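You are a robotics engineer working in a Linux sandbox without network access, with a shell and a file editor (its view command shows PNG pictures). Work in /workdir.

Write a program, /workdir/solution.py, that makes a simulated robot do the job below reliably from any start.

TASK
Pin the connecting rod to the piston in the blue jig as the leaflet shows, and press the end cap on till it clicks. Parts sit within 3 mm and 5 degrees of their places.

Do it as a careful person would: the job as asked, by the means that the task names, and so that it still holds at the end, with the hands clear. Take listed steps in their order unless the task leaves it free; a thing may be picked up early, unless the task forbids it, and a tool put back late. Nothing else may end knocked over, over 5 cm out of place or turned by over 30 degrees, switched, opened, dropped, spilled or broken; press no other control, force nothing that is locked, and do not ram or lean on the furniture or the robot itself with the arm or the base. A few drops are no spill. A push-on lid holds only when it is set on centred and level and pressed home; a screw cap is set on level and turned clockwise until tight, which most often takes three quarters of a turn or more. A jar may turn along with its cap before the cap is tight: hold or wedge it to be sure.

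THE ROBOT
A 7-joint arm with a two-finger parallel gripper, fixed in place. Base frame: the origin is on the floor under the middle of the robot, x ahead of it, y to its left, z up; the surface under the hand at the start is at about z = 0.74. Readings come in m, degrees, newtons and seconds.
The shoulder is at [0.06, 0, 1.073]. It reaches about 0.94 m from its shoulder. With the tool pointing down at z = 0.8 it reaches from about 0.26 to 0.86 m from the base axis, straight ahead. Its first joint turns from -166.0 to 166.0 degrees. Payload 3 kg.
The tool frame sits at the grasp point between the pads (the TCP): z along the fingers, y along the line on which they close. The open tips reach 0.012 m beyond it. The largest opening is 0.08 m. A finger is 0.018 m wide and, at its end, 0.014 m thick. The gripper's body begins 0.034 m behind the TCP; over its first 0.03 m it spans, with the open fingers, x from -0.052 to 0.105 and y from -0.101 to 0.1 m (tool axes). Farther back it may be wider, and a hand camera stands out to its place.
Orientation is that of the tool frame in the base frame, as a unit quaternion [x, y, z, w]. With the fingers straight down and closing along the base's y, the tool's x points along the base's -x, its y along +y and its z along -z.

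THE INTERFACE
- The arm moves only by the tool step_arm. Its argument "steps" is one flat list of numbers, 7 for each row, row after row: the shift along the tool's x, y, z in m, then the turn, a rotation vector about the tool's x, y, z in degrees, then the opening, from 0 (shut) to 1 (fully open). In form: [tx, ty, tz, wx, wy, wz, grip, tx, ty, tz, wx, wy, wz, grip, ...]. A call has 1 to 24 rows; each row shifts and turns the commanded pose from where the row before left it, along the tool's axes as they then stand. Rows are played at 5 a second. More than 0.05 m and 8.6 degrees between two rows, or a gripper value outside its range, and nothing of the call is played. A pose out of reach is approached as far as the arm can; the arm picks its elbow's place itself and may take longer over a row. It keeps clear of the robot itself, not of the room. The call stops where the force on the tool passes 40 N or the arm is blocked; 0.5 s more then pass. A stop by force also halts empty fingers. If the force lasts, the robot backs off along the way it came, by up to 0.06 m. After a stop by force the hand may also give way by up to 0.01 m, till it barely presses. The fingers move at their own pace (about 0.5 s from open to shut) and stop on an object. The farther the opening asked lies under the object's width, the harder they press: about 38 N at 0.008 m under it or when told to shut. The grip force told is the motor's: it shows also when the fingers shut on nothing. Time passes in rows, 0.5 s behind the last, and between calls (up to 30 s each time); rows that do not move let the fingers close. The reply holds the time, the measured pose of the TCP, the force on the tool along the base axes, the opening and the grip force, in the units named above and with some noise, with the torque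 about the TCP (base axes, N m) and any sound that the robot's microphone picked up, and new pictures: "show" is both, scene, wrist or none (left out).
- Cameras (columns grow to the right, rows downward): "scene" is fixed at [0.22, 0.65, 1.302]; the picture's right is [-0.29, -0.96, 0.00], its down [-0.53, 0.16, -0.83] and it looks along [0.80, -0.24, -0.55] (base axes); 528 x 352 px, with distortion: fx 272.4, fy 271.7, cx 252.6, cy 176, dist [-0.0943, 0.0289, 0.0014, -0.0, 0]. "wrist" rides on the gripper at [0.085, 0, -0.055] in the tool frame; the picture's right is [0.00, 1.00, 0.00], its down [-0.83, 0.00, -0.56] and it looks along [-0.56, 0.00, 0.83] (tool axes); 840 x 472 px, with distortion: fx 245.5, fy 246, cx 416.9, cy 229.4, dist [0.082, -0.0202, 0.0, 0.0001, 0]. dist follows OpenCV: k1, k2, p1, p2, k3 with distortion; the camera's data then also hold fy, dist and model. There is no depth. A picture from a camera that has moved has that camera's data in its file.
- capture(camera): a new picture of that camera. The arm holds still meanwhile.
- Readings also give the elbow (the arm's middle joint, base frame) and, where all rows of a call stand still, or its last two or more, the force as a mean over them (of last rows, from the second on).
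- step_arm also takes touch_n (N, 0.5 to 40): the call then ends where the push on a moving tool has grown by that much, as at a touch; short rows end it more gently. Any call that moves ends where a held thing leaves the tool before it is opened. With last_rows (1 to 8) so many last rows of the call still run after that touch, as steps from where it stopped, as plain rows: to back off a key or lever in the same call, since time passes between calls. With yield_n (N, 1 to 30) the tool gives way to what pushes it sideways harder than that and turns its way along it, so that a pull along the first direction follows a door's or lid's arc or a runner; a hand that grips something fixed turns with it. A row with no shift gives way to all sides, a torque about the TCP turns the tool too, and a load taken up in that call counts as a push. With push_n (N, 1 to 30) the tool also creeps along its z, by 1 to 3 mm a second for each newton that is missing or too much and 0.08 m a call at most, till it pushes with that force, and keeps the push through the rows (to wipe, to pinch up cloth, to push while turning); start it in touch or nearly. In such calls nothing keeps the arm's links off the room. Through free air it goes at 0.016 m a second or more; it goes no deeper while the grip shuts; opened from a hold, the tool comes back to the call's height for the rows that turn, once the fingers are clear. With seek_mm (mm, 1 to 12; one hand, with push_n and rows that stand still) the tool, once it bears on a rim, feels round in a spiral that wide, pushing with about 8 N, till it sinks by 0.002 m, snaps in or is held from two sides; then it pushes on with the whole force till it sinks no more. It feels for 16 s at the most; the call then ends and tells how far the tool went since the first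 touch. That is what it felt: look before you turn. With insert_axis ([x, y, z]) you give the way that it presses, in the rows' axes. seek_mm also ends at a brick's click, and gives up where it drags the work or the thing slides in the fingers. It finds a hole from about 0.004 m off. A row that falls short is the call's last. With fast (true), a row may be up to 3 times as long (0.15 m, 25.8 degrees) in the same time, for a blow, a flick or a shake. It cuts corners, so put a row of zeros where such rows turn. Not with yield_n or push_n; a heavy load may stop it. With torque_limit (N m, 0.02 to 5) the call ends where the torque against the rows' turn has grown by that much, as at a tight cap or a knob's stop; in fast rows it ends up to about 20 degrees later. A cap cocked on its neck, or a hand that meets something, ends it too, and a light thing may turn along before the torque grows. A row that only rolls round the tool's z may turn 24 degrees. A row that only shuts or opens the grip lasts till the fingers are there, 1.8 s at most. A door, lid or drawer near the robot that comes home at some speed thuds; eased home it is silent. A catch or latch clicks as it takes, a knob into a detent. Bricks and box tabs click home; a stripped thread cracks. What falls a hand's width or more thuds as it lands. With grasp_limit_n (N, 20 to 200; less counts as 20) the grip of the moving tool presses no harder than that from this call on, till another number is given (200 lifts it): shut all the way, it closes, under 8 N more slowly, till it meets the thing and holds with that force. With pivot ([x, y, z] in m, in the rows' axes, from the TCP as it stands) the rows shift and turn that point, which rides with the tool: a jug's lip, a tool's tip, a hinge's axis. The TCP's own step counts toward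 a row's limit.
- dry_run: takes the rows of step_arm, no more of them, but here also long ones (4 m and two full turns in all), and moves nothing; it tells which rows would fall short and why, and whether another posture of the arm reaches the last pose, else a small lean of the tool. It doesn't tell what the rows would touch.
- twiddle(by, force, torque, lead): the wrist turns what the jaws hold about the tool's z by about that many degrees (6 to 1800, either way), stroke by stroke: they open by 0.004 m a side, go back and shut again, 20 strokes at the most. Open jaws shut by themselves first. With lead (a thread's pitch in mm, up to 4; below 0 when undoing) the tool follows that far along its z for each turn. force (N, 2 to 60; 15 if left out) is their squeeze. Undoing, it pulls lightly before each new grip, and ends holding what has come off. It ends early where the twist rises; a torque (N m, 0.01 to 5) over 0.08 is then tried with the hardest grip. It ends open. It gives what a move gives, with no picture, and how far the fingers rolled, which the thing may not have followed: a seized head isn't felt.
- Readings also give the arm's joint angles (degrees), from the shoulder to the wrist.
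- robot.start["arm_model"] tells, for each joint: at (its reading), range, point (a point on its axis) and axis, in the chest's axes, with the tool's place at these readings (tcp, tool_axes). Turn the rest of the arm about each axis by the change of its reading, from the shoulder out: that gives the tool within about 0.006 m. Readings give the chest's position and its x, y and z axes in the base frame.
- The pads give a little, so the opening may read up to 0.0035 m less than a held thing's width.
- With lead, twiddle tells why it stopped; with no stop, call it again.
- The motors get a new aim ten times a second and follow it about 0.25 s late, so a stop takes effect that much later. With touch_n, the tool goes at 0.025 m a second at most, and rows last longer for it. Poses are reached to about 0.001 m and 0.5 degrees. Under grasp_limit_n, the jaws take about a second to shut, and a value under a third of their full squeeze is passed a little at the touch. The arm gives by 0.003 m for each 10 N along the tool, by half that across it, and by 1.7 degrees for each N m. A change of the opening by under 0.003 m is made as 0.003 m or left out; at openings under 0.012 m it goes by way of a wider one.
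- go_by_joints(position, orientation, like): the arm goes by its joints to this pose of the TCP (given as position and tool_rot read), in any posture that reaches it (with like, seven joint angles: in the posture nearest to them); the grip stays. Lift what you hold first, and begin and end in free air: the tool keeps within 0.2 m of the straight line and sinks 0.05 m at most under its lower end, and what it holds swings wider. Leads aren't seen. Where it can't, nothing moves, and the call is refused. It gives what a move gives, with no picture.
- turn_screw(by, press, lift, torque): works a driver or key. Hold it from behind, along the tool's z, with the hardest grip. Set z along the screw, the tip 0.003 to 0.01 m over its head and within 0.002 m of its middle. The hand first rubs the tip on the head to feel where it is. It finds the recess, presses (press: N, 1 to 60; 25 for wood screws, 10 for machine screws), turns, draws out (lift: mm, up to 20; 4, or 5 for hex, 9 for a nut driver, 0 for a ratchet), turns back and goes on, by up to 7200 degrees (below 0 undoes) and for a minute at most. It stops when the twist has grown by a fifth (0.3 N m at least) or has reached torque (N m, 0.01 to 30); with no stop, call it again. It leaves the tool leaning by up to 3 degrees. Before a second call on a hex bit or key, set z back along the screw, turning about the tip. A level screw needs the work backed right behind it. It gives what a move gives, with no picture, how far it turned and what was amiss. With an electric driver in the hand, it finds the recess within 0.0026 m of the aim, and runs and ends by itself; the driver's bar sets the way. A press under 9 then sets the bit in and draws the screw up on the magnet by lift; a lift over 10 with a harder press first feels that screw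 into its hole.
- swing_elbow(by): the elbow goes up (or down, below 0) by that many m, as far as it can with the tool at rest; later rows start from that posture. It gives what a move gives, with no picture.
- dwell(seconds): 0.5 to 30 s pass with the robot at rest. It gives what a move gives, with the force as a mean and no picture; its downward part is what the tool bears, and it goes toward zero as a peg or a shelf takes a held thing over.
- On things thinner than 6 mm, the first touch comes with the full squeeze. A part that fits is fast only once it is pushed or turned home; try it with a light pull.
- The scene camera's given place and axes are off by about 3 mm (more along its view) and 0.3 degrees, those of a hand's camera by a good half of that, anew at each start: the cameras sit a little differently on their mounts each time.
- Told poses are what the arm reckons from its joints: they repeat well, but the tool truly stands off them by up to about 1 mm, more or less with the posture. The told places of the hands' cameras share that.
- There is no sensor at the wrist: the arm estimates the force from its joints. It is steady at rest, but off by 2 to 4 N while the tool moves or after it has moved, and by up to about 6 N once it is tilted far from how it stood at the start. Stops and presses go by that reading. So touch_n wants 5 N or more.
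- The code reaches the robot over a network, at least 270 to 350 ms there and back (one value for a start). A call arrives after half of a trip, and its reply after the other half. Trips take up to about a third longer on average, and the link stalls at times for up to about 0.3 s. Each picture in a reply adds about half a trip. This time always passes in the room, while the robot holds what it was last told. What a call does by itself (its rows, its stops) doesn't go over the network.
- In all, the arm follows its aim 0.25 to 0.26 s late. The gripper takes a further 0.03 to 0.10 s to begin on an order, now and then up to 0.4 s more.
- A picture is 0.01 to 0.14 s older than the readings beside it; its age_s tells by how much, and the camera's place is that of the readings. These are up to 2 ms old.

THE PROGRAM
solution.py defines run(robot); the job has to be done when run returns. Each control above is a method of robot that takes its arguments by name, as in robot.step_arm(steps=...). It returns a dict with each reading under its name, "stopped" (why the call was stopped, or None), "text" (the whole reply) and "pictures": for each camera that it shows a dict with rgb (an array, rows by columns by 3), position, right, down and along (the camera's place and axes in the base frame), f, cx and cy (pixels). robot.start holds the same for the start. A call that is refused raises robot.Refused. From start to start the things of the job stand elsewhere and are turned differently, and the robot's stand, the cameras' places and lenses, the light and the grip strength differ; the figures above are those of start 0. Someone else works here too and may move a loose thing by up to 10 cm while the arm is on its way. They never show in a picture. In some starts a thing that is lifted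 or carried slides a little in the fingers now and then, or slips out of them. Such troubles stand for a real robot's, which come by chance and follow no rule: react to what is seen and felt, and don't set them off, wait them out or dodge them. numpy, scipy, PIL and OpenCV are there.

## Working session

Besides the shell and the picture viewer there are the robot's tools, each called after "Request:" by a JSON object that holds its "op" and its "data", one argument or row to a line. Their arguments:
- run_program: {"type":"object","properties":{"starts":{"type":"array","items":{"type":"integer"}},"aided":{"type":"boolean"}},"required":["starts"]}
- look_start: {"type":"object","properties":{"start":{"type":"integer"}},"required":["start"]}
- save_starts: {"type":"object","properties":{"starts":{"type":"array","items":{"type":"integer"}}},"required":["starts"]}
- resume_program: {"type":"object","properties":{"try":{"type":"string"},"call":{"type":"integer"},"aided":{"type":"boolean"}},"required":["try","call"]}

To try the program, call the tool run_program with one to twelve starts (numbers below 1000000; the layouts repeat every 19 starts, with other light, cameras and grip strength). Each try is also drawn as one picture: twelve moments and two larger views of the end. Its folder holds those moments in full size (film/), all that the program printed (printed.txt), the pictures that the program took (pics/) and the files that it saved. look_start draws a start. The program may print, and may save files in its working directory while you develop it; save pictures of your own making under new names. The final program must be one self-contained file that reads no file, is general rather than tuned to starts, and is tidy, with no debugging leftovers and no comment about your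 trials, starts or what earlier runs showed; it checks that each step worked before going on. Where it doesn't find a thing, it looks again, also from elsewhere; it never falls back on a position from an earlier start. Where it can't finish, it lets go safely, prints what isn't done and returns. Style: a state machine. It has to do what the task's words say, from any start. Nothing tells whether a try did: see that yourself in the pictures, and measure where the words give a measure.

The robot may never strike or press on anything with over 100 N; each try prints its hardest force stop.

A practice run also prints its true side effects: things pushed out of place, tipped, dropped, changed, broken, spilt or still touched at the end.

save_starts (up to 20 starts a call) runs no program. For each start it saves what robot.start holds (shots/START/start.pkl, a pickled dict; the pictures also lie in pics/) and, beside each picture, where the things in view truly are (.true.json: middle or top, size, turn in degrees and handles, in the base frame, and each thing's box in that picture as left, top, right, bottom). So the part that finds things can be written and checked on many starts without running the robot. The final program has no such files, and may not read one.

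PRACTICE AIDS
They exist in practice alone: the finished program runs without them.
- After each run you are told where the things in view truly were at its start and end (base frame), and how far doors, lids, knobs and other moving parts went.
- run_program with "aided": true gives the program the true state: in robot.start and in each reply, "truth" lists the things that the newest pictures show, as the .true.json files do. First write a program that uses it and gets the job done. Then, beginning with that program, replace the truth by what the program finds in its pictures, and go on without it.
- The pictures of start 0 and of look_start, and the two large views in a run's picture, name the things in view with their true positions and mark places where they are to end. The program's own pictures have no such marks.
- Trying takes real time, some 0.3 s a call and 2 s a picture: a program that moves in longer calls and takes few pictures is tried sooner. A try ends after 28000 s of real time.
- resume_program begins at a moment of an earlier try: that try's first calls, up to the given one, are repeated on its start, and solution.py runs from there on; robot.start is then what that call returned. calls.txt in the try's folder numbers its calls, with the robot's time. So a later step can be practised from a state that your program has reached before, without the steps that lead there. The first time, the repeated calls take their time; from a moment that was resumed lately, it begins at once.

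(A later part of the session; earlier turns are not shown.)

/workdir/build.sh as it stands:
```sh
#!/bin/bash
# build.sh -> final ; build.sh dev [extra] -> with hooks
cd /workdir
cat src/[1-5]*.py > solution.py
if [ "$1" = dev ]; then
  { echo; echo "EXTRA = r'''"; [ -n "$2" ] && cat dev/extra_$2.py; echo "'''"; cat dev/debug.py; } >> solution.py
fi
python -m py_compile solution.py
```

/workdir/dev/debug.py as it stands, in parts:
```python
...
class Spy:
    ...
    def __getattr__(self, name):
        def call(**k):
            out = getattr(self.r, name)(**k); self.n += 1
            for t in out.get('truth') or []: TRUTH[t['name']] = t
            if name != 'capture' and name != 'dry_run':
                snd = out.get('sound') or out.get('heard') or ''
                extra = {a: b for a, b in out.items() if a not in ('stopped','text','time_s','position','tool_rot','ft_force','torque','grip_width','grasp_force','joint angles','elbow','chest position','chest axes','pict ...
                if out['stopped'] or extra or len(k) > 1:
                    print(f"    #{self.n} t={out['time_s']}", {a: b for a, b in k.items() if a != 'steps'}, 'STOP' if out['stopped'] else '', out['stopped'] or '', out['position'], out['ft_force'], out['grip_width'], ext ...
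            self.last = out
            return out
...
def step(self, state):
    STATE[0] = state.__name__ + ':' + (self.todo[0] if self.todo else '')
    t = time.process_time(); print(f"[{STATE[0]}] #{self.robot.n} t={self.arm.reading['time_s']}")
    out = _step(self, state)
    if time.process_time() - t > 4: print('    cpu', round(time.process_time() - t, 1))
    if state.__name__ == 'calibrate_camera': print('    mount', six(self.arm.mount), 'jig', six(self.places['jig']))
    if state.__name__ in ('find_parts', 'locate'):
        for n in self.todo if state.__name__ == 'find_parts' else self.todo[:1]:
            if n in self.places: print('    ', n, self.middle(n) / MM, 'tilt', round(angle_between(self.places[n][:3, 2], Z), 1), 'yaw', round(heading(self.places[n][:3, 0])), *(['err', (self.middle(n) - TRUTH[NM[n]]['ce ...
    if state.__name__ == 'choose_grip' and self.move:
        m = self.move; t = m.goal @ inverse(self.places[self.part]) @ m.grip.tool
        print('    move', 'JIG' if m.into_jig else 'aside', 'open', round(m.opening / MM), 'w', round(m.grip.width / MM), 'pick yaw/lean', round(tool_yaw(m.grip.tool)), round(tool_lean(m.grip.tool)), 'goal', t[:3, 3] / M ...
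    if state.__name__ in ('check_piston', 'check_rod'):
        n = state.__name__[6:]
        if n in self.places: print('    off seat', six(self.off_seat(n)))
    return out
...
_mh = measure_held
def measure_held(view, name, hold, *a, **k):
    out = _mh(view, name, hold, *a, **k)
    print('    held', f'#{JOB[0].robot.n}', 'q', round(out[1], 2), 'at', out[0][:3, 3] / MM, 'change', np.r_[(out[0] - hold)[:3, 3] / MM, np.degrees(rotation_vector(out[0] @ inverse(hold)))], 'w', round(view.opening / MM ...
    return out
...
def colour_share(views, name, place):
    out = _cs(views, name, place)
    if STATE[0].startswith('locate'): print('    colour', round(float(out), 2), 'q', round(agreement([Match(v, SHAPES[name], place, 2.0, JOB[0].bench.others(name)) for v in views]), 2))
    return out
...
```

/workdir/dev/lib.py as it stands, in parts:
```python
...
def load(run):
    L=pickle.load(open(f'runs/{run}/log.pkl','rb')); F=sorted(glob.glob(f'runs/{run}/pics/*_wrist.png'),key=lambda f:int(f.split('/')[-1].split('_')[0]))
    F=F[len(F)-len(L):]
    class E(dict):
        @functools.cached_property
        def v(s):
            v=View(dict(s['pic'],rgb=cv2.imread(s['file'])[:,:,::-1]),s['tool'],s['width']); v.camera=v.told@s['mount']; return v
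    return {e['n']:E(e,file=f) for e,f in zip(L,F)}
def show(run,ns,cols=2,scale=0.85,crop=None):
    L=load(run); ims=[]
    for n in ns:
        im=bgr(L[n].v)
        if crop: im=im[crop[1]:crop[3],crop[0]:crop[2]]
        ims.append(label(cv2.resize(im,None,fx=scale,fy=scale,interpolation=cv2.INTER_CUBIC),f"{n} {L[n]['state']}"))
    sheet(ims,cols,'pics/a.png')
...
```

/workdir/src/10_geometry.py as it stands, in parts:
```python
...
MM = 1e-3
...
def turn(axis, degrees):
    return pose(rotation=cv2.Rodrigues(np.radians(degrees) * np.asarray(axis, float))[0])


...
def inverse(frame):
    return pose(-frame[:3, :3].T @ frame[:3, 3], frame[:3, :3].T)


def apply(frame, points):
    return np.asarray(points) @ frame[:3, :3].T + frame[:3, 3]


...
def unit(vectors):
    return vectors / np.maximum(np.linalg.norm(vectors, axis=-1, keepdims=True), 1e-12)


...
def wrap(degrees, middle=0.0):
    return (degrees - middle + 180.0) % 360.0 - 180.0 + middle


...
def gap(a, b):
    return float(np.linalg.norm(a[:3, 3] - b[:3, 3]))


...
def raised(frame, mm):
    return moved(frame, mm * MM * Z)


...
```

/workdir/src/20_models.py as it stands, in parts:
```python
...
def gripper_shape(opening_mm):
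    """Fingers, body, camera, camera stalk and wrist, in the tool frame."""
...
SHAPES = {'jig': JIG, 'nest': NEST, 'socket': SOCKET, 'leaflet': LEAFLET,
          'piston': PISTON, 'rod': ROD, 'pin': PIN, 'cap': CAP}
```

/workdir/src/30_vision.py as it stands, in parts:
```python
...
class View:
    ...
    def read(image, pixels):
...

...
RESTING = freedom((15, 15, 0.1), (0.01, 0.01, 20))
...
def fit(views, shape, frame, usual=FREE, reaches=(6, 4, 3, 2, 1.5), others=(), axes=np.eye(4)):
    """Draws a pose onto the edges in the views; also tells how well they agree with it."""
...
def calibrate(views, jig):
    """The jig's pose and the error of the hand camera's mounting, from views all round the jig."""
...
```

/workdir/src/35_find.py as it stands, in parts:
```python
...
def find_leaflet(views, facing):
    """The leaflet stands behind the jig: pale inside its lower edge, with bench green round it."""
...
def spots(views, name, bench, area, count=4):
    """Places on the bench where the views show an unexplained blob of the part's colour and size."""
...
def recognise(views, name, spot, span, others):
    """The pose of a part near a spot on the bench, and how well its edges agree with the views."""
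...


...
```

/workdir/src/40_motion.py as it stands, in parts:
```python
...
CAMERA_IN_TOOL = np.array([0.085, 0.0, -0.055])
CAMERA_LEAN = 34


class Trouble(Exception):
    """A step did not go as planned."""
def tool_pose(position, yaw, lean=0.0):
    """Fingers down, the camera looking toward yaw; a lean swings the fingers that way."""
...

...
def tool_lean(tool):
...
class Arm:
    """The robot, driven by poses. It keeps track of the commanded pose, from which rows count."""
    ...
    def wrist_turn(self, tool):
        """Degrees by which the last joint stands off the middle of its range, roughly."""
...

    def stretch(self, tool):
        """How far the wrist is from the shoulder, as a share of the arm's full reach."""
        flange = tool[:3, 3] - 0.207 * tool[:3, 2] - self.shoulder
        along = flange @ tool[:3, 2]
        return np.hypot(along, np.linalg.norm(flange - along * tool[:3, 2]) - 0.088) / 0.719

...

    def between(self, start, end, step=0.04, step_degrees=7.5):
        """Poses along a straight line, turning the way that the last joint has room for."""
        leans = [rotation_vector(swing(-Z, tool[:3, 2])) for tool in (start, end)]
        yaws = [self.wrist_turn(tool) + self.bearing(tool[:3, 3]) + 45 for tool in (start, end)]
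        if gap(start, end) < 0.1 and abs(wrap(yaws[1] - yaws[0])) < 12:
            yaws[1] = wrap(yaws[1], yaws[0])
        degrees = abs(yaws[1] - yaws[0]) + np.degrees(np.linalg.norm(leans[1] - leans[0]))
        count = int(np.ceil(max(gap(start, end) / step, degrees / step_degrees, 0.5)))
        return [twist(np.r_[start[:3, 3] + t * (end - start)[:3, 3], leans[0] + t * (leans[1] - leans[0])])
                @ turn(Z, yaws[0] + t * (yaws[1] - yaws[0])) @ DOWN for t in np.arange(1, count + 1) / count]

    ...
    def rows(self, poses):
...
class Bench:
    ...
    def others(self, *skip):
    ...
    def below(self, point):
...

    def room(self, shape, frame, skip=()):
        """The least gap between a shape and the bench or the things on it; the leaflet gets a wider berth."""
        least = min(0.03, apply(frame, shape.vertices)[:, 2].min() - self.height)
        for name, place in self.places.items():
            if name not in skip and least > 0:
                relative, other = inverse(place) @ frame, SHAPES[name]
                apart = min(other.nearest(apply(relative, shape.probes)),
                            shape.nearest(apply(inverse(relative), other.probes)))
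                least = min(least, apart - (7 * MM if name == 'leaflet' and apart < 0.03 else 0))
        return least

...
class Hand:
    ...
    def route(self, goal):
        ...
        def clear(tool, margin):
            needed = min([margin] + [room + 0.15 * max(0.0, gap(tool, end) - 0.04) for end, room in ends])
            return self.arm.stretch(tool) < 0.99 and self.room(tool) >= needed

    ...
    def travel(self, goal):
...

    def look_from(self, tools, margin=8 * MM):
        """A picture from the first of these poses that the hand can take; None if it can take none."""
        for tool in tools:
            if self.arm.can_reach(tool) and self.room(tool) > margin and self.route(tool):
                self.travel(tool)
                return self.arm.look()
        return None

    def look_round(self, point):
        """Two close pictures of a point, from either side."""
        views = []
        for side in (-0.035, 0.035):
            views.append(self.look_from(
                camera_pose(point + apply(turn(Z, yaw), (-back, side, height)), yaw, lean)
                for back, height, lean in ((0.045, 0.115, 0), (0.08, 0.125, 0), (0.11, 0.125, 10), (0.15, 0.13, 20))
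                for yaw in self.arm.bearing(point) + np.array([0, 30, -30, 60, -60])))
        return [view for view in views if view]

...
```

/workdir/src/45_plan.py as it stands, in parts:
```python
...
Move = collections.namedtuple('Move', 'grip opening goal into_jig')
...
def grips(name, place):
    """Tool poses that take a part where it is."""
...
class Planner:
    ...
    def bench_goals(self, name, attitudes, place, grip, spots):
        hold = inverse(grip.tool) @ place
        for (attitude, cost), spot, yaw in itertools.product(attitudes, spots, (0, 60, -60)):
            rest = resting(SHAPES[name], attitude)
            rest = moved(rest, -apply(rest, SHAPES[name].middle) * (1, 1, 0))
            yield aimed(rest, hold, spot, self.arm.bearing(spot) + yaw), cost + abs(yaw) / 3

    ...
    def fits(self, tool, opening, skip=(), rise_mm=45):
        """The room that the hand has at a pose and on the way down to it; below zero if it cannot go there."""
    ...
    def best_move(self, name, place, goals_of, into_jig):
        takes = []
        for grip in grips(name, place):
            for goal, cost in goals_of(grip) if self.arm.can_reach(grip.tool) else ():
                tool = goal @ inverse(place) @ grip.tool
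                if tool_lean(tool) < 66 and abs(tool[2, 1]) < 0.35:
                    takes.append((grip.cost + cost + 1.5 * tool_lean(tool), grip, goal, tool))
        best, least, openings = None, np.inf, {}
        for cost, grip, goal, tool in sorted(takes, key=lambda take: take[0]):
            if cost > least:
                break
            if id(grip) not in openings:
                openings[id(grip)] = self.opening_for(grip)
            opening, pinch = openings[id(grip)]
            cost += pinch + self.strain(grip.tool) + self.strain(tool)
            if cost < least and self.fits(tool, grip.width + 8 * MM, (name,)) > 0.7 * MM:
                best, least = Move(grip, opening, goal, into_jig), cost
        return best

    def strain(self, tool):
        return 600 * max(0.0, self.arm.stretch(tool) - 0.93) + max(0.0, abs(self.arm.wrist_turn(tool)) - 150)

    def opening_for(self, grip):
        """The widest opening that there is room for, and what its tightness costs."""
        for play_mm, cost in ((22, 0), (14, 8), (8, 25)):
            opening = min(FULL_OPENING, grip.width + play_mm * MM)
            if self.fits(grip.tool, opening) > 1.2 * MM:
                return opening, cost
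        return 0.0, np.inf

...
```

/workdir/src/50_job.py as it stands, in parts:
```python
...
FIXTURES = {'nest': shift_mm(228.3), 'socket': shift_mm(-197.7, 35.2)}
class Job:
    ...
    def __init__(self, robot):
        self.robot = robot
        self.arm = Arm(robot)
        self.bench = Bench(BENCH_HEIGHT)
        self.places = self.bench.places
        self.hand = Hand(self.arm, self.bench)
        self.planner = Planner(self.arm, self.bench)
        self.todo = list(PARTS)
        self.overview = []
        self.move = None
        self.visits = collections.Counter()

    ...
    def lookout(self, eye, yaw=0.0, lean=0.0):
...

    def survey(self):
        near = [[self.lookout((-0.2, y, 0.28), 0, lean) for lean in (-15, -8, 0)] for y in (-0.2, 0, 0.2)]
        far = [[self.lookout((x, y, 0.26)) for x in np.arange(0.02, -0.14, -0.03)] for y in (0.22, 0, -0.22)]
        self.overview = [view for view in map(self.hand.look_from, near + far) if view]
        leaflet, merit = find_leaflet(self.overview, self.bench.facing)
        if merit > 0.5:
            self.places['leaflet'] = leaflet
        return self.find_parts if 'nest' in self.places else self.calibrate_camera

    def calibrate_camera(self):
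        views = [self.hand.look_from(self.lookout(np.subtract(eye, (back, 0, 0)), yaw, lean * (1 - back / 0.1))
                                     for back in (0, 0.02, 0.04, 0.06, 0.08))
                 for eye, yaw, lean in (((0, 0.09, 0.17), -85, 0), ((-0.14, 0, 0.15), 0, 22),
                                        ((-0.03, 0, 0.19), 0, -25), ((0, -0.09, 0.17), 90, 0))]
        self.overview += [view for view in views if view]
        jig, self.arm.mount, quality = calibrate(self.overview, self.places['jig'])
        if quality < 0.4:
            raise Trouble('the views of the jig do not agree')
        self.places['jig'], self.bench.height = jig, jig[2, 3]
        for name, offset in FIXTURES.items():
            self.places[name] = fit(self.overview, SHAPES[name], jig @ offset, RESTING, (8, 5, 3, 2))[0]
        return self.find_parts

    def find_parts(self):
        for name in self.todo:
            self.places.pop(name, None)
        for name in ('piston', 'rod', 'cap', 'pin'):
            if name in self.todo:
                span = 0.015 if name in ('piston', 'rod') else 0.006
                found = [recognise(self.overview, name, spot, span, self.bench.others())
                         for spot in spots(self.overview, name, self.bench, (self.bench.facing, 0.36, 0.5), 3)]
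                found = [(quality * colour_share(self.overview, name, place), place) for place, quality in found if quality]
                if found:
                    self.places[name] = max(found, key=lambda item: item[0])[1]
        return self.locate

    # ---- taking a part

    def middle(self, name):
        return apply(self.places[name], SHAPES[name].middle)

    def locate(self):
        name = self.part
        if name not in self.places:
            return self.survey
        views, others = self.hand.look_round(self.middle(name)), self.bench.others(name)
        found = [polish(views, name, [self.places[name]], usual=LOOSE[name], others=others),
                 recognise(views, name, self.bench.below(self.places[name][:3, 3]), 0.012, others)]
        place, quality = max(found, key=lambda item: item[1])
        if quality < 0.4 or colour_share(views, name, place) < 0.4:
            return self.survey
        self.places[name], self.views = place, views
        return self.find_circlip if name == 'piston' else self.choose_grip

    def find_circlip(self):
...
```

```bash
cd /workdir && python - <<'E'
s=open('src/40_motion.py').read()
a=s.index('    def stretch('); b=s.index('    def between(')
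s=s[:a]+'''    def posture(self, tool):
        """With the elbow up: the share of the full reach, how far the hand bends inward, and the last joint's turn."""
        down, outward = tool[:3, 2], unit((tool[:3, 3] - self.shoulder) * (1, 1, 0))
        offset = unit(outward - down * (outward @ down))
        for _ in range(2):
            wrist = tool[:3, 3] - HAND_LENGTH * down - WRIST_OFFSET * offset - self.shoulder
            span, outward = np.linalg.norm(wrist), unit(wrist * (1, 1, 0))
            corner = np.arccos(min(1.0, (FOREARM ** 2 + span ** 2 - UPPER_ARM ** 2) / (2 * FOREARM * span)))
            slope = np.arcsin(wrist[2] / span) - corner - FOREARM_KINK
            bend = slope - np.arctan2(down[2], down @ outward)
            slope += max(0.0, 0.3 - bend)
            forearm = np.cos(slope) * outward + np.sin(slope) * Z
            offset = unit(forearm - down * (forearm @ down))
        last = np.degrees(np.arctan2(offset @ tool[:3, 1], -offset @ tool[:3, 0])) - 45
        return span / (UPPER_ARM + FOREARM), np.degrees(bend), wrap(last, self.wrist_turn(tool))

    def can_reach(self, tool, slack=0.0):
        stretch, bend, last = self.posture(tool)
        return (0.36 - 0.04 * slack < stretch < 0.972 + 0.015 * slack and bend > -18 - 10 * slack
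                and max(abs(last), abs(self.wrist_turn(tool))) < 162 + 15 * slack)

    def strain(self, tool):
        """A cost for poses near the ends of the arm's range."""
        stretch, bend, last = self.posture(tool)
        return 600 * max(0.0, stretch - 0.93) + max(0.0, 5 - bend) + max(0.0, abs(last) - 140)

    def rehearse(self, stations):
        """Asks the robot whether it could pass through the stations."""
        poses = [self.aim]
        for station in stations:
            poses += self.between(poses[-1], station, 0.5, 75)
        try:
            return 'would fall short' not in self.robot.dry_run(steps=self.rows(poses[1:]))
        except self.robot.Refused:
            return True

'''+s[b:]
s=s.replace("CAMERA_LEAN = 34\n","CAMERA_LEAN = 34\nUPPER_ARM, FOREARM, FOREARM_KINK, WRIST_OFFSET, HAND_LENGTH = 0.327, 0.393, 0.212, 0.088, 0.207\n")
s=s.replace("return self.arm.stretch(tool) < 0.99 and self.room(tool) >= needed","return (self.arm.can_reach(tool, 1) or gap(tool, self.arm.aim) < 0.05) and self.room(tool) >= needed")
s=s.replace('''    def look_from(self, tools''','''    def untwist(self):
        """Brings the elbow back over the shoulder if the arm has wound itself up."""
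        if abs(self.arm.reading['joint angles'][2]) > 70:
            spot = apply(self.bench.facing, (-0.1, 0, 0.28))
            bearing = self.arm.bearing(spot)
            hub = tool_pose(spot, bearing)
            self.travel(hub)
            self.arm.reading = self.arm.robot.go_by_joints(
                position=list(spot), orientation=list(Rotation.from_matrix(hub[:3, :3]).as_quat()),
                like=[bearing, 0, 0, 135, 0, 45, 0])
            self.arm.aim = self.arm.tool

    def look_from(self, tools''')
s=s.replace('''        views = []
        for side in (-0.035, 0.035):''','''        self.untwist()
        views = []
        for side in (-0.035, 0.035):''')
open('src/40_motion.py','w').write(s)

s=open('src/45_plan.py').read()
s=s.replace('''        for (attitude, cost), spot, yaw in itertools.product(attitudes, spots, (0, 60, -60)):''','''        for (attitude, cost), spot, yaw in itertools.product(attitudes, spots, (90, 45, 135, 0, -60)):''')
s=s.replace("cost + abs(yaw) / 3","cost + abs(yaw - 90) / 3")
a=s.index('        takes = []'); b=s.index('    def opening_for')
s=s[:a]+'''        takes = []
        for grip in grips(name, place):
            if self.bench.headroom(gripper_shape(80), grip.tool) > 0 and self.arm.can_reach(grip.tool):
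                for goal, cost in goals_of(grip):
                    tool = goal @ inverse(place) @ grip.tool
                    if tool_lean(tool) < 66 and abs(tool[2, 1]) < 0.35:
                        takes.append((grip.cost + cost + 1.5 * tool_lean(tool), grip, goal, tool))
        best, least, openings, refusals = None, np.inf, {}, 0
        for cost, grip, goal, tool in sorted(takes, key=lambda take: take[0]):
            if cost > least or refusals > 12:
                break
            if id(grip) not in openings:
                openings[id(grip)] = self.opening_for(grip)
            opening, pinch = openings[id(grip)]
            cost += pinch + self.arm.strain(grip.tool) + self.arm.strain(tool)
            if cost < least and self.fits(tool, grip.width + 8 * MM, (name,)) > 0.7 * MM:
                if self.arm.rehearse([raised(grip.tool, 45), grip.tool, raised(grip.tool, 80), raised(tool, 50), tool]):
                    best, least = Move(grip, opening, goal, into_jig), cost
                else:
                    refusals += 1
        return best

'''+s[b:]
open('src/45_plan.py','w').write(s)
s=open('src/40_motion.py').read()
s=s.replace('''        least = min(0.03, apply(frame, shape.vertices)[:, 2].min() - self.height)
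''','''        least = min(0.03, self.headroom(shape, frame))
''')
s=s.replace('''    def room(self, shape, frame, skip=()):''','''    def headroom(self, shape, frame):
        return apply(frame, shape.vertices)[:, 2].min() - self.height

    def room(self, shape, frame, skip=()):''')
open('src/40_motion.py','w').write(s)

s=open('src/50_job.py').read()
a=s.index('    def survey(self)'); b=s.index('    # ---- taking a part')
s=s[:a]+'''    def survey(self):
        self.hand.untwist()
        near = [[self.lookout((-0.2, y, 0.28), 0, lean) for lean in (-15, -8, 0)] for y in (-0.2, 0, 0.2)]
        far = [[self.lookout((x, y, 0.26)) for x in np.arange(0.02, -0.14, -0.03)] for y in (0.22, 0, -0.22)]
        self.overview = [view for view in map(self.hand.look_from, near + far) if view]
        if 'leaflet' not in self.places:
            leaflet, merit = find_leaflet(self.overview, self.bench.facing)
            if merit > 0.5:
                self.places['leaflet'] = leaflet
        close = [[self.lookout(np.subtract(eye, (back, 0, 0)), yaw, lean * (1 - back / 0.1))
                  for back in (0, 0.02, 0.04, 0.06, 0.08)]
                 for eye, yaw, lean in (((0, 0.09, 0.17), -85, 0), ((-0.14, 0, 0.15), 0, 22),
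                                        ((-0.03, 0, 0.19), 0, -25), ((0, -0.09, 0.17), 90, 0))]
        self.overview += [view for view in map(self.hand.look_from, close) if view]
        return self.find_parts if 'nest' in self.places else self.calibrate_camera

    def calibrate_camera(self):
        jig, self.arm.mount, quality = calibrate(self.overview, self.places['jig'])
        if quality < 0.4:
            raise Trouble('the views of the jig do not agree')
        self.places['jig'], self.bench.height = jig, jig[2, 3]
        for name, offset in FIXTURES.items():
            self.places[name] = fit(self.overview, SHAPES[name], jig @ offset, RESTING, (8, 5, 3, 2))[0]
        return self.find_parts

    def find_parts(self):
        before = {name: self.places.pop(name, None) for name in self.todo}
        for name in ('piston', 'rod', 'cap', 'pin'):
            if name in self.todo:
                self.leads[name] = leads(self.overview, name, self.bench, before[name])
                self.follow_lead(name)
        return self.locate

    def follow_lead(self, name):
        self.places.pop(name, None)
        if self.leads[name]:
            self.places[name] = self.leads[name].pop(0)

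'''+s[b:]
s=s.replace('''        if quality < 0.4 or colour_share(views, name, place) < 0.4:
            return self.survey
        self.places[name], self.views = place, views
''','''        if quality < 0.4 or colour_share(views, name, place) < 0.4:
            self.follow_lead(name)
            return self.locate
        self.places[name], self.leads[name] = place, []
''')
s=s.replace("        self.overview = []\n","        self.overview, self.leads = [], {}\n")
open('src/50_job.py','w').write(s)

s=open('src/35_find.py').read()
s=s.replace('''def measure_held(''','''def leads(views, name, bench, last_seen):
    """Poses at which the views seem to show a part, the likeliest first."""
    places = spots(views, name, bench, (bench.facing, 0.36, 0.5), 3)
    if last_seen is not None:
        places.append(bench.below(last_seen[:3, 3]))
    found = []
    for spot in places:
        place, quality = recognise(views, name, spot, 0.015 if name in ('piston', 'rod') else 0.006, bench.others())
        if quality > 0.3:
            lying = name in ('pin', 'cap') and abs(place[2, 2]) < 0.9
            found.append((quality * colour_share(views, name, place) * (0.8 if lying else 1), place))
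    found.sort(key=lambda item: -item[0])
    return [place for rank, (merit, place) in enumerate(found)
            if merit > 0.7 * found[0][0] and all(gap(place, other) > 0.015 for _, other in found[:rank])]


def measure_held(''')
open('src/35_find.py','w').write(s)
s=open('dev/debug.py').read()
s=s.replace("""t={self.arm.reading['time_s']}")""","""t={self.arm.reading['time_s']}", *([self.arm.reading['joint angles']] if abs(self.arm.reading['joint angles'][2])>50 else []))""")
s=s.replace("""            self.last = out""","""            if name == 'dry_run' and 'every row' not in out['text']: print('    dry', out['text'][:200])
            self.last = out""")
open('dev/debug.py','w').write(s)
E
cat > dev/x.py <<'E'
exec(open('dev/lib.py').read())
class R: pass
r=R(); r.start=pickle.load(open('shots/4/start.pkl','rb')); arm=Arm(r)
for rr,yaw,lean,q in((.36,90,0,(23,-85)),(.36,90,-52,(62,-25)),(.36,90,36,(46,-144)),(.36,-90,-52,(64,24)),(.36,135,36,(63,-160)),(.36,135,-52,(40,-22)),(.36,-45,-52,(78,18)),(.36,-45,36,0),(.53,0,32,0),(.53,0,0,0)):
    print(rr,yaw,lean,np.round(arm.posture(tool_pose((rr+.06,0,.87),yaw,lean)),2),q and (q[0],-q[1]-45))
E
python dev/x.py; ./build.sh dev circlip
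```

```text
0.36 90 0 [  0.38  23.33 224.98] (23, 40)
0.36 90 -52 [  0.5   46.75 -72.25] (62, -20)
0.36 90 36 [  0.46  34.16 172.63] (46, 99)
0.36 -90 -52 [  0.5   46.78 -17.76] (64, -69)
0.36 135 36 [  0.54  60.45 155.04] (63, 115)
0.36 135 -52 [  0.31 -22.48 242.07] (40, -23)
0.36 -45 -52 [  0.6   77.7  -28.48] (78, -63)
0.36 -45 36 [ 0.34 -7.08 49.69] 0
0.53 0 32 [  0.49 -17.88 -45.02] 0
0.53 0 0 [  0.61  32.72 -45.01] 0
```

```bash
cd /workdir && sed -i 's/np.arctan2(offset @ tool\[:3, 1\], -offset/np.arctan2(-offset @ tool[:3, 1], -offset/' src/40_motion.py && python dev/x.py; ./build.sh dev circlip
```

```text
0.36 90 0 [ 0.38 23.33 45.02] (23, 40)
0.36 90 -52 [  0.5   46.75 -17.75] (62, -20)
0.36 90 36 [ 0.46 34.16 97.37] (46, 99)
0.36 -90 -52 [  0.5   46.78 -72.24] (64, -69)
0.36 135 36 [  0.54  60.45 114.96] (63, 115)
0.36 135 -52 [  0.31 -22.48  27.93] (40, -23)
0.36 -45 -52 [  0.6   77.7  -61.52] (78, -63)
0.36 -45 36 [   0.34   -7.08 -139.69] 0
0.53 0 32 [  0.49 -17.88 -44.98] 0
0.53 0 0 [  0.61  32.72 -44.99] 0
```

Request:
{"op": "run_program", "data": {
  "starts": [9,15,7],
  "aided": true
}}

```text
start 9: the program ran to its end; ended at 299 s after 152 calls; force stops 0; side effects: pin piston is still touched; picture: runs/013_start9/film.png
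truly, at the start (base frame, m): piston middle [0.53, 0.153, 0.765], turned 68.0 degrees; connecting rod middle [0.741, 0.039, 0.748], turned -175.0 degrees; end cap middle [0.831, 0.306, 0.745], turned -117.0 degrees
truly, at the end (base frame, m): piston middle [0.63, 0.233, 0.789], turned -90.0 degrees; connecting rod middle [0.741, 0.039, 0.748], turned -175.0 degrees; piston pin middle [0.754, 0.12, 0.758], turned 16.0 degrees; leaflet middle [0.969, 0.236, 0.873], turned -91.0 degrees
ilt 0.5 yaw 5 err [-2.99 -1.67 -1.69] 0
     pin [754.43 117.48 757.49] tilt 0.1 yaw -5 err [ 0.43 -2.52 -0.51] 0
     cap [829.08 304.03 741.55] tilt 0.0 yaw 0 err [-1.92 -1.97 -3.45] 0
[locate:piston] #92 t=168.1
     piston [525.42 254.92 763.58] tilt 9.7 yaw -155 err [-2.58 -2.08 -1.42] 170
[locate:piston] #96 t=186.2
    colour 0.87 q 0.74
     piston [526.54 253.87 764.16] tilt 9.8 yaw -154 err [-1.46 -3.13 -0.84] 170
[find_circlip:piston] #100 t=193.7
[choose_grip:piston] #100 t=193.7
    move aside open 76 w 54 pick yaw/lean 26 24 goal [438.51 266.43 767.07] 124 56
[pick:piston] #101 t=193.7
    #106 t=205.9 {'touch_n': 8}   [0.5255, 0.253, 0.7693] [-2.3, -0.6, 0.2] 0.076 
    held #110 q 0.77 at [-2.23 -0.31  8.6 ] change [ 0.12 -0.28 -0.04 -1.9  -0.76 -2.76] w 53.8
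[set_aside:piston] #110 t=209.8
    held #113 q 0.66 at [-2.59 -0.42  8.4 ] change [-0.37 -0.11 -0.21 -0.49  0.96 -0.83] w 53.8
    #115 t=220.9 {'touch_n': 6} STOP stopped in row 5: the force on the tool changed by as much as was asked; the commanded pose now lies on the row's line, as far along as the tool got [0.4385, 0.2648, 0.7724] [2.1, 2.2, 0.8] 0.0538 
[locate:piston] #118 t=226.1
    colour 0.96 q 0.82
     piston [437.51 257.01 765.24] tilt 90.0 yaw -30 err [-0.49 -2.99 -0.76] 90
[find_circlip:piston] #123 t=234.9
[choose_grip:piston] #123 t=234.9
    move JIG open 76 w 54 pick yaw/lean 125 36 goal [632.31 238.83 780.84] 90 54
[pick:piston] #124 t=234.9
[locate:piston] #127 t=245.5
    colour 0.96 q 0.81
     piston [437.59 256.9  765.01] tilt 90.0 yaw -175 err [-0.41 -3.1  -0.99] 90
[find_circlip:piston] #131 t=252.3
[choose_grip:piston] #131 t=252.3
    move aside open 76 w 54 pick yaw/lean 124 52 goal [444.36 257.91 767.35] 124 28
[pick:piston] #132 t=252.3
[locate:piston] #135 t=263.3
    colour 0.96 q 0.77
     piston [437.61 257.19 764.8 ] tilt 89.9 yaw -91 err [-0.39 -2.81 -1.2 ] 90
[find_circlip:piston] #139 t=271.4
[choose_grip:piston] #139 t=271.4
    move JIG open 76 w 54 pick yaw/lean 125 36 goal [632.31 238.84 780.83] 90 54
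[pick:piston] #140 t=271.4
    #145 t=286.2 {'touch_n': 8}   [0.438, 0.2553, 0.7709] [-1.9, 0.8, 1.3] 0.0758 
    held #149 q 0.59 at [ 7.57 -0.62  5.49] change [ 3.41 -0.71 -4.84  0.82 -2.82 -2.07] w 53.8
[lay_piston:piston] #149 t=290.1
    held #151 q 0.71 at [ 4.21 -1.61  8.62] change [-3.36 -1.    3.13  0.76  0.14  1.07] w 53.8 | vs seat [-1.44 -1.02 26.19 -1.7   0.15  0.15]
lay_piston: the hand is held back
[recover:piston] #152 t=299.0

start 15: the program ran to its end; ended at 380 s after 196 calls; force stops 0; side effects: none; picture: runs/013_start15/film.png
truly, at the start (base frame, m): piston middle [0.595, 0.357, 0.765], turned 179.0 degrees; connecting rod middle [0.795, 0.187, 0.748], turned 155.0 degrees; piston pin middle [0.532, 0.061, 0.758], turned -158.0 degrees; end cap middle [0.647, -0.191, 0.745], turned -25.0 degrees
truly, at the end (base frame, m): piston middle [0.685, 0.135, 0.78], turned -90.0 degrees; connecting rod middle [0.685, 0.082, 0.779], turned -90.0 degrees; end cap middle [0.685, 0.13, 0.802], turned 148.0 degrees; leaflet middle [1.002, 0.083, 0.873], turned -92.0 degrees
105 q 0.36 at [ 0.36 -0.63 11.83] change [ 0.1  -0.18 -0.02 -0.3  -0.51 -0.01] w 39.6 | vs seat [-0.02 -0.23 -0.31 -0.66  0.93 -0.24]
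[check_rod:rod] #108 t=226.3
    off seat [-0.02  0.19  0.21  0.95  0.11  0.49]
[locate:pin] #112 t=231.4
    colour 0.47 q 0.69
     pin [531.12  60.57 757.97] tilt 0.1 yaw -8 err [-0.88 -0.43 -0.03] 0
[choose_grip:pin] #116 t=236.0
    move JIG open 36 w 14 pick yaw/lean 90 0 goal [684.55 129.75 819.88] 90 0
[pick:pin] #118 t=236.0
    #123 t=248.2 {'touch_n': 8}   [0.5316, 0.0601, 0.774] [-0.2, -2.2, -0.6] 0.0365 
    held #127 q 0.65 at [-0.36  0.65 15.91] change [-0.1   0.62  0.17 -0.31 -0.35 -0.  ] w 13.4
[insert_pin:pin] #127 t=252.3
    held #129 q 0.73 at [-0.44  1.06 15.96] change [-0.07  0.41  0.05 -0.14  0.19 -0.  ] w 13.4 | vs seat [  1.     0.56  53.59  -0.7    0.83 -97.89]
    held #135 q 0.7 at [-0.44  1.02 16.  ] change [-0.01 -0.03  0.05 -0.06  0.02  0.  ] w 13.4 | vs seat [ -0.01  -0.12  42.65  -0.5    0.4  -97.89]
    #136 t=271.5 {'touch_n': 9}   [0.6851, 0.1288, 0.8153] [0.1, -2.3, 0.2] 0.0134 
[check_pin:pin] #139 t=277.1
[locate:cap] #143 t=282.5
    colour 0.95 q 0.83
     cap [ 645.86 -192.14  744.27] tilt 0.5 yaw 3 err [-1.14 -1.14 -0.73] 0
[choose_grip:cap] #147 t=288.4
    move JIG open 41 w 19 pick yaw/lean -90 0 goal [684.61 129.73 814.98] 90 0
[pick:cap] #148 t=288.4
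    #153 t=299.7 {'touch_n': 8}   [0.6473, -0.1917, 0.7553] [0.6, -2.4, 0.2] 0.041 
    held #157 q 0.55 at [-0.09 -0.35 10.64] change [-0.07 -0.33 -0.06 -0.06 -0.03  0.  ] w 17.5
[set_cap:cap] #157 t=303.8
    held #160 q 0.62 at [ 0.44  0.06 10.99] change [ 0.53  0.41  0.36  0.05 -0.05 -0.  ] w 17.5 | vs seat [-0.33 -0.18 19.83  0.79  0.53 92.39]
    held #166 q 0.65 at [ 0.05  0.37 10.78] change [-0.38  0.31 -0.21  0.06  0.58 -0.  ] w 17.5 | vs seat [ 0.56  0.07  7.63  0.95  0.77 92.88]
    held #171 q 0.65 at [ 0.17  0.48 10.71] change [ 0.11  0.12 -0.07  0.07 -1.44 -0.  ] w 17.5 | vs seat [ 0.19  0.26  7.91 -0.14 -0.81 92.86]
    held #177 q 0.58 at [ 0.21  0.55 10.59] change [ 0.04  0.07 -0.12  0.05 -0.55  0.  ] w 17.5 | vs seat [-0.27  0.41  7.34  0.29 -0.17 92.38]
    #183 t=355.9 {'touch_n': 6}   [0.6851, 0.1302, 0.8135] [0.7, -3.2, 0.3] 0.0175 
[press_cap:cap] #186 t=361.0
    #190 t=370.3 {'touch_n': 25} STOP stopped in row 21: the force on the tool changed by as much as was asked; the commanded pose now lies on the row's line, as far along as the tool got [0.6845, 0.1302, 0.8187] [0.4, -2.5, 0.7] 0.0 {'heard': 'snap'}

start 7: the program ran to its end; ended at 164 s after 75 calls; force stops 0; side effects: pin piston is still touched; picture: runs/013_start7/film.png
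truly, at the start (base frame, m): piston middle [0.797, 0.158, 0.765], turned -96.0 degrees; connecting rod middle [0.71, -0.133, 0.748], turned -46.0 degrees; end cap middle [0.454, 0.156, 0.745], turned 171.0 degrees
truly, at the end (base frame, m): piston middle [0.298, 0.295, 0.835], turned -39.0 degrees; connecting rod middle [0.71, -0.133, 0.748], turned -46.0 degrees; end cap middle [0.454, 0.156, 0.745], turned 171.0 degrees
.8 yaw 84 err [ 0.44 -0.37  0.57] 10
     rod [ 709.58 -132.91  747.92] tilt 0.6 yaw 134 err [-0.42  0.09 -0.08] 0
     pin [875.53  13.12 747.2 ] tilt 89.9 yaw 93 err [128.53  -1.88 -10.8 ] 0
     cap [453.95 155.48 743.79] tilt 0.2 yaw 0 err [-0.05 -0.52 -1.21] 0
[locate:piston] #22 t=38.1
    colour 0.94 q 0.68
     piston [797.08 157.66 765.78] tilt 10.2 yaw 84 err [ 0.08 -0.34  0.78] 10
[find_circlip:piston] #26 t=56.5
[choose_grip:piston] #35 t=81.7
    move aside open 74 w 52 pick yaw/lean -6 0 goal [444.42 340.41 768.33] 132 1
[pick:piston] #36 t=81.7
    #42 t=97.7 {'touch_n': 8}   [0.7974, 0.1573, 0.7688] [1.2, 0.6, 1.0] 0.074 
pick: the fingers did not close on the piston
[recover:piston] #44 t=100.3
[locate:piston] #47 t=105.6
[locate:piston] #51 t=111.2
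[survey:piston] #51 t=111.2
[find_parts:piston] #71 t=146.8
    cpu 11.3
     piston [279.26 261.49 779.48] tilt 15.7 yaw 167 err [-381.74   87.49  -70.52] 1
     rod [ 709.29 -133.01  748.  ] tilt 0.4 yaw 134 err [-0.71 -0.01 -0.  ] 0
     pin [875.5   12.98 747.27] tilt 89.9 yaw 90 err [128.5   -2.02 -10.73] 0
     cap [453.93 155.63 743.79] tilt 0.1 yaw 2 err [-0.07 -0.37 -1.21] 0
[locate:piston] #71 t=146.8
     piston [290.93  27.76 780.02] tilt 24.4 yaw 166 err [  -7.07 -267.24  -54.98] 1
[locate:piston] #75 t=163.2
Traceback (most recent call last):
  File "solution.py", line 1514, in run
    JOB[0].run()
    ~~~~~~~~~~^^
  File "solution.py", line 1180, in run
    state = self.step(state)
  File "solution.py", line 1486, in step
    out = _step(self, state)
  File "solution.py", line 1184, in step
    return state()
  File "solution.py", line 1274, in locate
    found = [polish(views, name, [self.places[name]], usual=LOOSE[name], others=others),
             ~~~~~~^^^^^^^^^^^^^^^^^^^^^^^^^^^^^^^^^^^^^^^^^^^^^^^^^^^^^^^^^^^^^^^^^^^^
  File "solution.py", line 632, in polish
    best = best_fit(views, SHAPES[name], frames, **options)
  File "solution.py", line 437, in best_fit
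    return max((fit(views, shape, frame, **options) for frame in frames), key=lambda result: result[1])
  File "solution.py", line 437, in <genexpr>
    return max((fit(views, shape, frame, **options) for frame in frames), key=lambda result: result[1])
                ~~~^^^^^^^^^^^^^^^^^^^^^^^^^^^^^^^^
  File "solution.py", line 431, in fit
    np.concatenate([m.weights for m in matches]), change, usual, reach / 2)
    ~~~~~~~~~~~~~~^^^^^^^^^^^^^^^^^^^^^^^^^^^^^^
ValueError: need at least one array to concatenate
```

```bash
cd /workdir && cat runs/013_start9/printed.txt | cut -c1-220
```

```text
[find_jig:piston] #0 t=0.0
[survey:piston] #2 t=4.5
[calibrate_camera:piston] #22 t=39.1
    mount [-1.45  0.3   0.38 -0.03  0.09 -0.17] jig [632.36 180.38 738.91  -0.03  -0.12  89.99]
[find_parts:piston] #22 t=39.1
    cpu 9.8
     piston [527.49 152.07 764.42] tilt 8.5 yaw -111 err [-2.51 -0.93 -0.58] 10
     rod [738.02  37.33 746.11] tilt 0.4 yaw 5 err [-2.98 -1.67 -1.89] 0
     pin [754.35 117.45 758.07] tilt 0.4 yaw 1 err [ 0.35 -2.55  0.07] 0
     cap [831.68 302.65 743.38] tilt 0.9 yaw 2 err [ 0.68 -3.35 -1.62] 0
[locate:piston] #22 t=39.1
    colour 0.96 q 0.77
     piston [528.25 150.86 764.07] tilt 9.7 yaw -112 err [-1.75 -2.14 -0.93] 10
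[find_circlip:piston] #26 t=54.7
[choose_grip:piston] #35 t=78.6
    move JIG open 76 w 54 pick yaw/lean 68 12 goal [632.29 232.99 783.72] -90 2
[pick:piston] #37 t=78.6
[locate:piston] #40 t=86.1
    colour 0.96 q 0.74
     piston [528.17 150.82 764.04] tilt 9.7 yaw -112 err [-1.83 -2.18 -0.96] 10
[find_circlip:piston] #44 t=91.4
[choose_grip:piston] #44 t=91.4
    move JIG open 76 w 54 pick yaw/lean 68 12 goal [632.29 232.99 783.72] -90 2
[pick:piston] #46 t=91.4
[locate:piston] #49 t=99.3
    colour 0.96 q 0.78
     piston [528.08 150.71 764.04] tilt 9.7 yaw -112 err [-1.92 -2.29 -0.96] 10
[find_circlip:piston] #53 t=104.5
[choose_grip:piston] #53 t=104.5
    move JIG open 76 w 54 pick yaw/lean 68 12 goal [632.3  232.99 783.72] -90 2
[pick:piston] #55 t=104.5
    #60 t=116.6 {'touch_n': 8}   [0.5317, 0.1494, 0.769] [-0.7, 1.5, 0.6] 0.076 
    held #64 q 0.72 at [-5.74 -1.45  3.85] change [-0.34 -1.51 -0.22 -1.07 -0.71  0.33] w 53.5
[lay_piston:piston] #64 t=120.4
    #65 t=124.6 {} STOP stopped in row 14: the held thing left the tool; the commanded pose is now the measured one [0.5796, 0.1876, 0.8105] [0.0, 1.5, 0.9] 0.0 
lay_piston: a move was cut short (stopped in row 14: the held thing left the tool; the commanded pose is now the measured one)
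[recover:piston] #65 t=124.6
[locate:piston] #68 t=130.0
[locate:piston] #72 t=133.9
[survey:piston] #72 t=133.9
[find_parts:piston] #92 t=168.1
    cpu 13.1
     piston [278.51 272.89 773.84] tilt 24.3 yaw -155 err [-249.49   15.89    8.84] 170
     rod [738.01  37.33 746.31] tilt 0.5 yaw 5 err [-2.99 -1.67 -1.69] 0
     pin [754.43 117.48 757.49] tilt 0.1 yaw -5 err [ 0.43 -2.52 -0.51] 0
     cap [829.08 304.03 741.55] tilt 0.0 yaw 0 err [-1.92 -1.97 -3.45] 0
[locate:piston] #92 t=168.1
     piston [525.42 254.92 763.58] tilt 9.7 yaw -155 err [-2.58 -2.08 -1.42] 170
[locate:piston] #96 t=186.2
    colour 0.87 q 0.74
     piston [526.54 253.87 764.16] tilt 9.8 yaw -154 err [-1.46 -3.13 -0.84] 170
[find_circlip:piston] #100 t=193.7
[choose_grip:piston] #100 t=193.7
    move aside open 76 w 54 pick yaw/lean 26 24 goal [438.51 266.43 767.07] 124 56
[pick:piston] #101 t=193.7
    #106 t=205.9 {'touch_n': 8}   [0.5255, 0.253, 0.7693] [-2.3, -0.6, 0.2] 0.076 
    held #110 q 0.77 at [-2.23 -0.31  8.6 ] change [ 0.12 -0.28 -0.04 -1.9  -0.76 -2.76] w 53.8
[set_aside:piston] #110 t=209.8
    held #113 q 0.66 at [-2.59 -0.42  8.4 ] change [-0.37 -0.11 -0.21 -0.49  0.96 -0.83] w 53.8
    #115 t=220.9 {'touch_n': 6} STOP stopped in row 5: the force on the tool changed by as much as was asked; the commanded pose now lies on the row's line, as far along as the tool got [0.4385, 0.2648, 0.7724] [2.1, 2.2
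[locate:piston] #118 t=226.1
    colour 0.96 q 0.82
     piston [437.51 257.01 765.24] tilt 90.0 yaw -30 err [-0.49 -2.99 -0.76] 90
[find_circlip:piston] #123 t=234.9
[choose_grip:piston] #123 t=234.9
    move JIG open 76 w 54 pick yaw/lean 125 36 goal [632.31 238.83 780.84] 90 54
[pick:piston] #124 t=234.9
[locate:piston] #127 t=245.5
    colour 0.96 q 0.81
     piston [437.59 256.9  765.01] tilt 90.0 yaw -175 err [-0.41 -3.1  -0.99] 90
[find_circlip:piston] #131 t=252.3
[choose_grip:piston] #131 t=252.3
    move aside open 76 w 54 pick yaw/lean 124 52 goal [444.36 257.91 767.35] 124 28
[pick:piston] #132 t=252.3
[locate:piston] #135 t=263.3
    colour 0.96 q 0.77
     piston [437.61 257.19 764.8 ] tilt 89.9 yaw -91 err [-0.39 -2.81 -1.2 ] 90
[find_circlip:piston] #139 t=271.4
[choose_grip:piston] #139 t=271.4
    move JIG open 76 w 54 pick yaw/lean 125 36 goal [632.31 238.84 780.83] 90 54
[pick:piston] #140 t=271.4
    #145 t=286.2 {'touch_n': 8}   [0.438, 0.2553, 0.7709] [-1.9, 0.8, 1.3] 0.0758 
    held #149 q 0.59 at [ 7.57 -0.62  5.49] change [ 3.41 -0.71 -4.84  0.82 -2.82 -2.07] w 53.8
[lay_piston:piston] #149 t=290.1
    held #151 q 0.71 at [ 4.21 -1.61  8.62] change [-3.36 -1.    3.13  0.76  0.14  1.07] w 53.8 | vs seat [-1.44 -1.02 26.19 -1.7   0.15  0.15]
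lay_piston: the hand is held back
[recover:piston] #152 t=299.0
```

View /workdir/runs/013_start15/film.png

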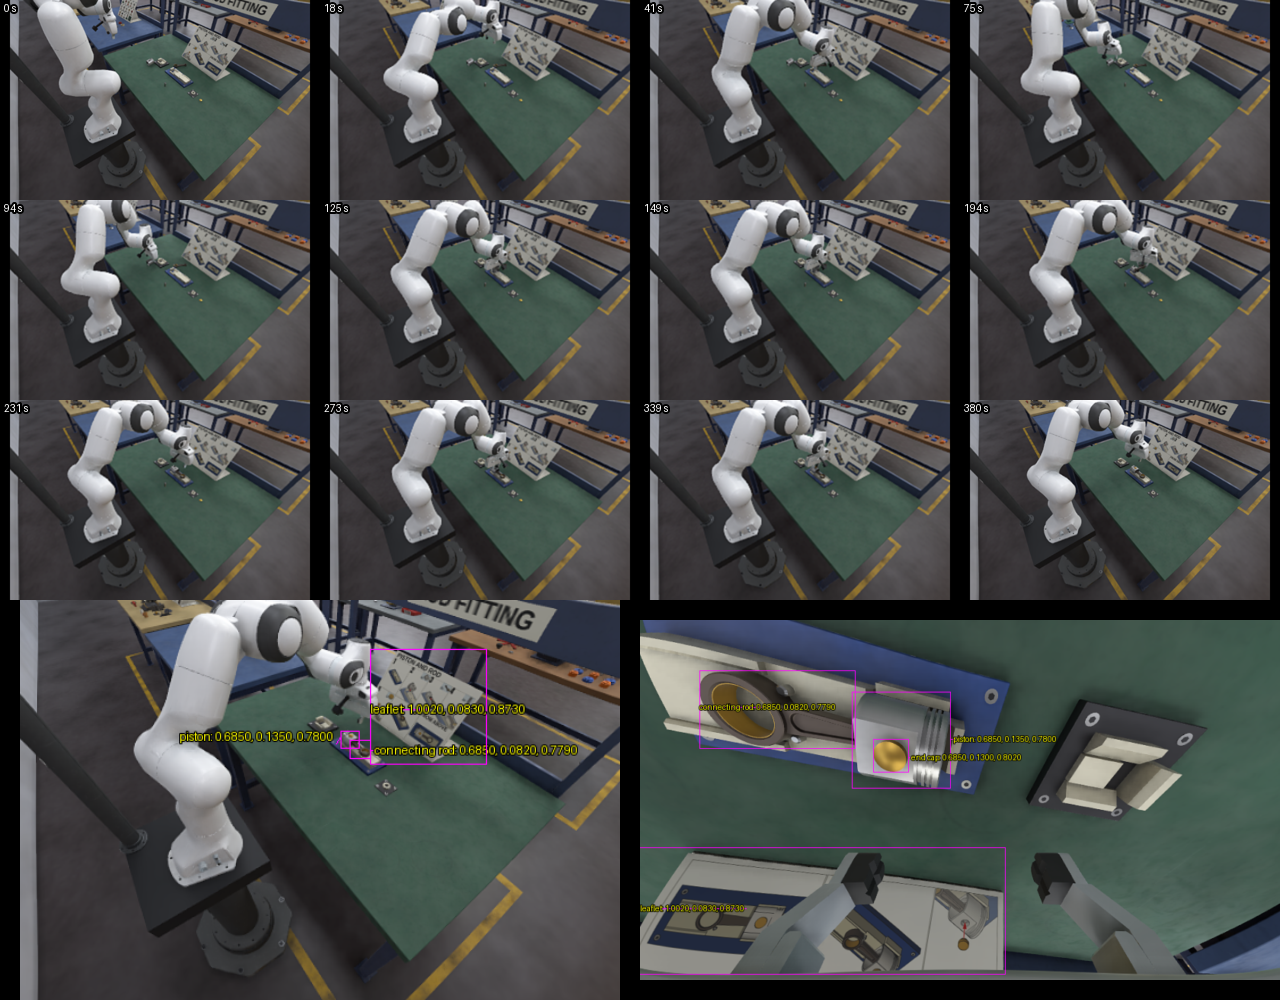

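```bash
cd /workdir && sed -n 8,45p runs/013_start15/printed.txt | cut -c1-200; python -c "
exec(open('dev/lib.py').read())
L=load('013_start7'); print([(n,e['state'],e['width']) for n,e in L.items()][10:])
show('013_start7',[24,40,43,49,51,53],3,0.6)"
```

```text
     rod [794.72 185.88 747.3 ] tilt 0.2 yaw -25 err [-0.28 -1.12 -0.7 ] 0
     pin [530.84  60.42 757.95] tilt 0.2 yaw 4 err [-1.16 -0.58 -0.05] 0
     cap [ 645.99 -191.98  744.41] tilt 0.2 yaw 1 err [-1.01 -0.98 -0.59] 0
[locate:piston] #22 t=41.3
    colour 0.97 q 0.69
     piston [594.54 356.56 765.07] tilt 9.9 yaw -1 err [-0.46 -0.44  0.07] 10
[find_circlip:piston] #26 t=57.6
[choose_grip:piston] #36 t=88.6
    move JIG open 76 w 54 pick yaw/lean -1 8 goal [684.4  134.29 784.07] 90 2
[pick:piston] #37 t=88.6
    #42 t=100.1 {'touch_n': 8}   [0.5951, 0.3568, 0.7682] [0.1, -0.1, 0.1] 0.076 
    held #46 q 0.81 at [ 4.39 -0.12  2.59] change [-0.38 -0.14  0.28  0.03 -0.07  0.32] w 53.5
[lay_piston:piston] #46 t=104.3
    held #48 q 0.79 at [3.98 0.81 2.6 ] change [-0.42  0.93  0.01 -0.19  0.08 -0.33] w 53.5 | vs seat [ 0.63 -0.33 28.78 -0.   -0.05  0.58]
    held #52 q 0.85 at [3.48 1.09 2.33] change [-0.5   0.28 -0.27 -0.08 -0.3   0.19] w 53.5 | vs seat [-0.14  0.36  7.82 -0.5  -0.43 -0.08]
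    held #58 q 0.85 at [3.56 1.09 2.67] change [ 0.08 -0.01  0.34  0.02 -0.41 -0.09] w 53.5 | vs seat [-0.06 -0.45  7.72  0.05 -0.43  0.32]
    held #64 q 0.86 at [3.6  0.69 2.34] change [ 0.04 -0.4  -0.33  0.01  0.03  0.11] w 53.5 | vs seat [-0.09 -0.25  8.06 -0.29 -0.09 -0.02]
    #70 t=152.6 {'touch_n': 6} STOP stopped in row 3: the force on the tool changed by as much as was asked; the commanded pose now lies on the row's line, as far along as the tool got [0.6844, 0.1338
[check_piston:piston] #73 t=157.9
    off seat [ 0.02 -0.21  0.36 -0.21 -0.74 -0.38]
[locate:rod] #77 t=163.2
    colour 0.59 q 0.8
     rod [794.62 186.14 747.49] tilt 0.4 yaw -25 err [-0.38 -0.86 -0.51] 0
[choose_grip:rod] #81 t=169.0
    move JIG open 62 w 40 pick yaw/lean -175 4 goal [684.15  42.02 790.98] -60 4
[pick:rod] #82 t=169.0
    #87 t=182.9 {'touch_n': 8}   [0.7606, 0.2041, 0.7592] [0.0, -2.2, -0.1] 0.0615 
    held #91 q 0.46 at [-4.32 -0.41 13.38] change [-3.52 -0.2   1.32 -2.15  0.9  -0.14] w 39.6
[lay_rod:rod] #91 t=187.0
    held #94 q 0.69 at [ 0.18  0.15 12.12] change [ 4.5   0.57 -1.26  2.16 -0.98  0.8 ] w 39.6 | vs seat [-34.3   -0.86  30.9    1.32   1.77  -0.34]
    held #97 q 0.59 at [ 0.23 -0.24 11.96] change [ 0.05 -0.4  -0.16  0.89 -0.06  0.6 ] w 39.6 | vs seat [-38.92  -0.26   7.24   0.4    0.3   -0.46]
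    held #101 q 0.63 at [ 0.36 -0.34 11.83] change [ 0.12 -0.09 -0.13  0.3  -0.14  0.22] w 39.6 | vs seat [-38.58  -0.08   7.26   0.25   0.23  -0.28]
    #102 t=213.6 {'touch_n': 6} STOP stopped in row 7: the force on the tool changed by as much as was asked; the commanded pose now lies on the row's line, as far along as the tool got [0.6848, 0.003
[slide_rod:rod] #102 t=213.6
    held #103 q 0.65 at [ 0.25 -0.45 11.85] change [-0.1  -0.11  0.01  0.05 -0.52  0.1 ] w 39.6 | vs seat [-38.8   -0.29  -0.55  -0.19   0.55  -0.26]
    #104 t=219.5 {'touch_n': 8}   [0.685, 0.0425, 0.7912] [0.2, -8.9, -1.2] 0.0396 
    held #105 q 0.36 at [ 0.36 -0.63 11.83] change [ 0.1  -0.18 -0.02 -0.3  -0.51 -0.01] w 39.6 | vs seat [-0.02 -0.23 -0.31 -0.66  0.93 -0.24]
[check_rod:rod] #108 t=226.3
[(22, 'survey:piston', 0.08), (24, 'locate:piston', 0.08), (26, 'locate:piston', 0.08), (29, 'find_circlip:piston', 0.08), (31, 'find_circlip:piston', 0.08), (33, 'find_circlip:piston', 0.08), (35, 'find_circlip:piston', 0.08), (40, 'pick:piston', 0.074), (43, 'pick:piston', 0.074), (49, 'locate:piston', 0.08), (51, 'locate:piston', 0.08), (53, 'survey:piston', 0.08), (55, 'survey:piston', 0.08), (57, 'survey:piston', 0.08), (59, 'survey:piston', 0.08), (61, 'survey:piston', 0.08), (63, 'survey:piston', 0.08), (65, 'survey:piston', 0.08), (67, 'survey:piston', 0.08), (69, 'survey:piston', 0.08), (71, 'survey:piston', 0.08), (73, 'locate:piston', 0.08), (75, 'locate:piston', 0.08)]
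```

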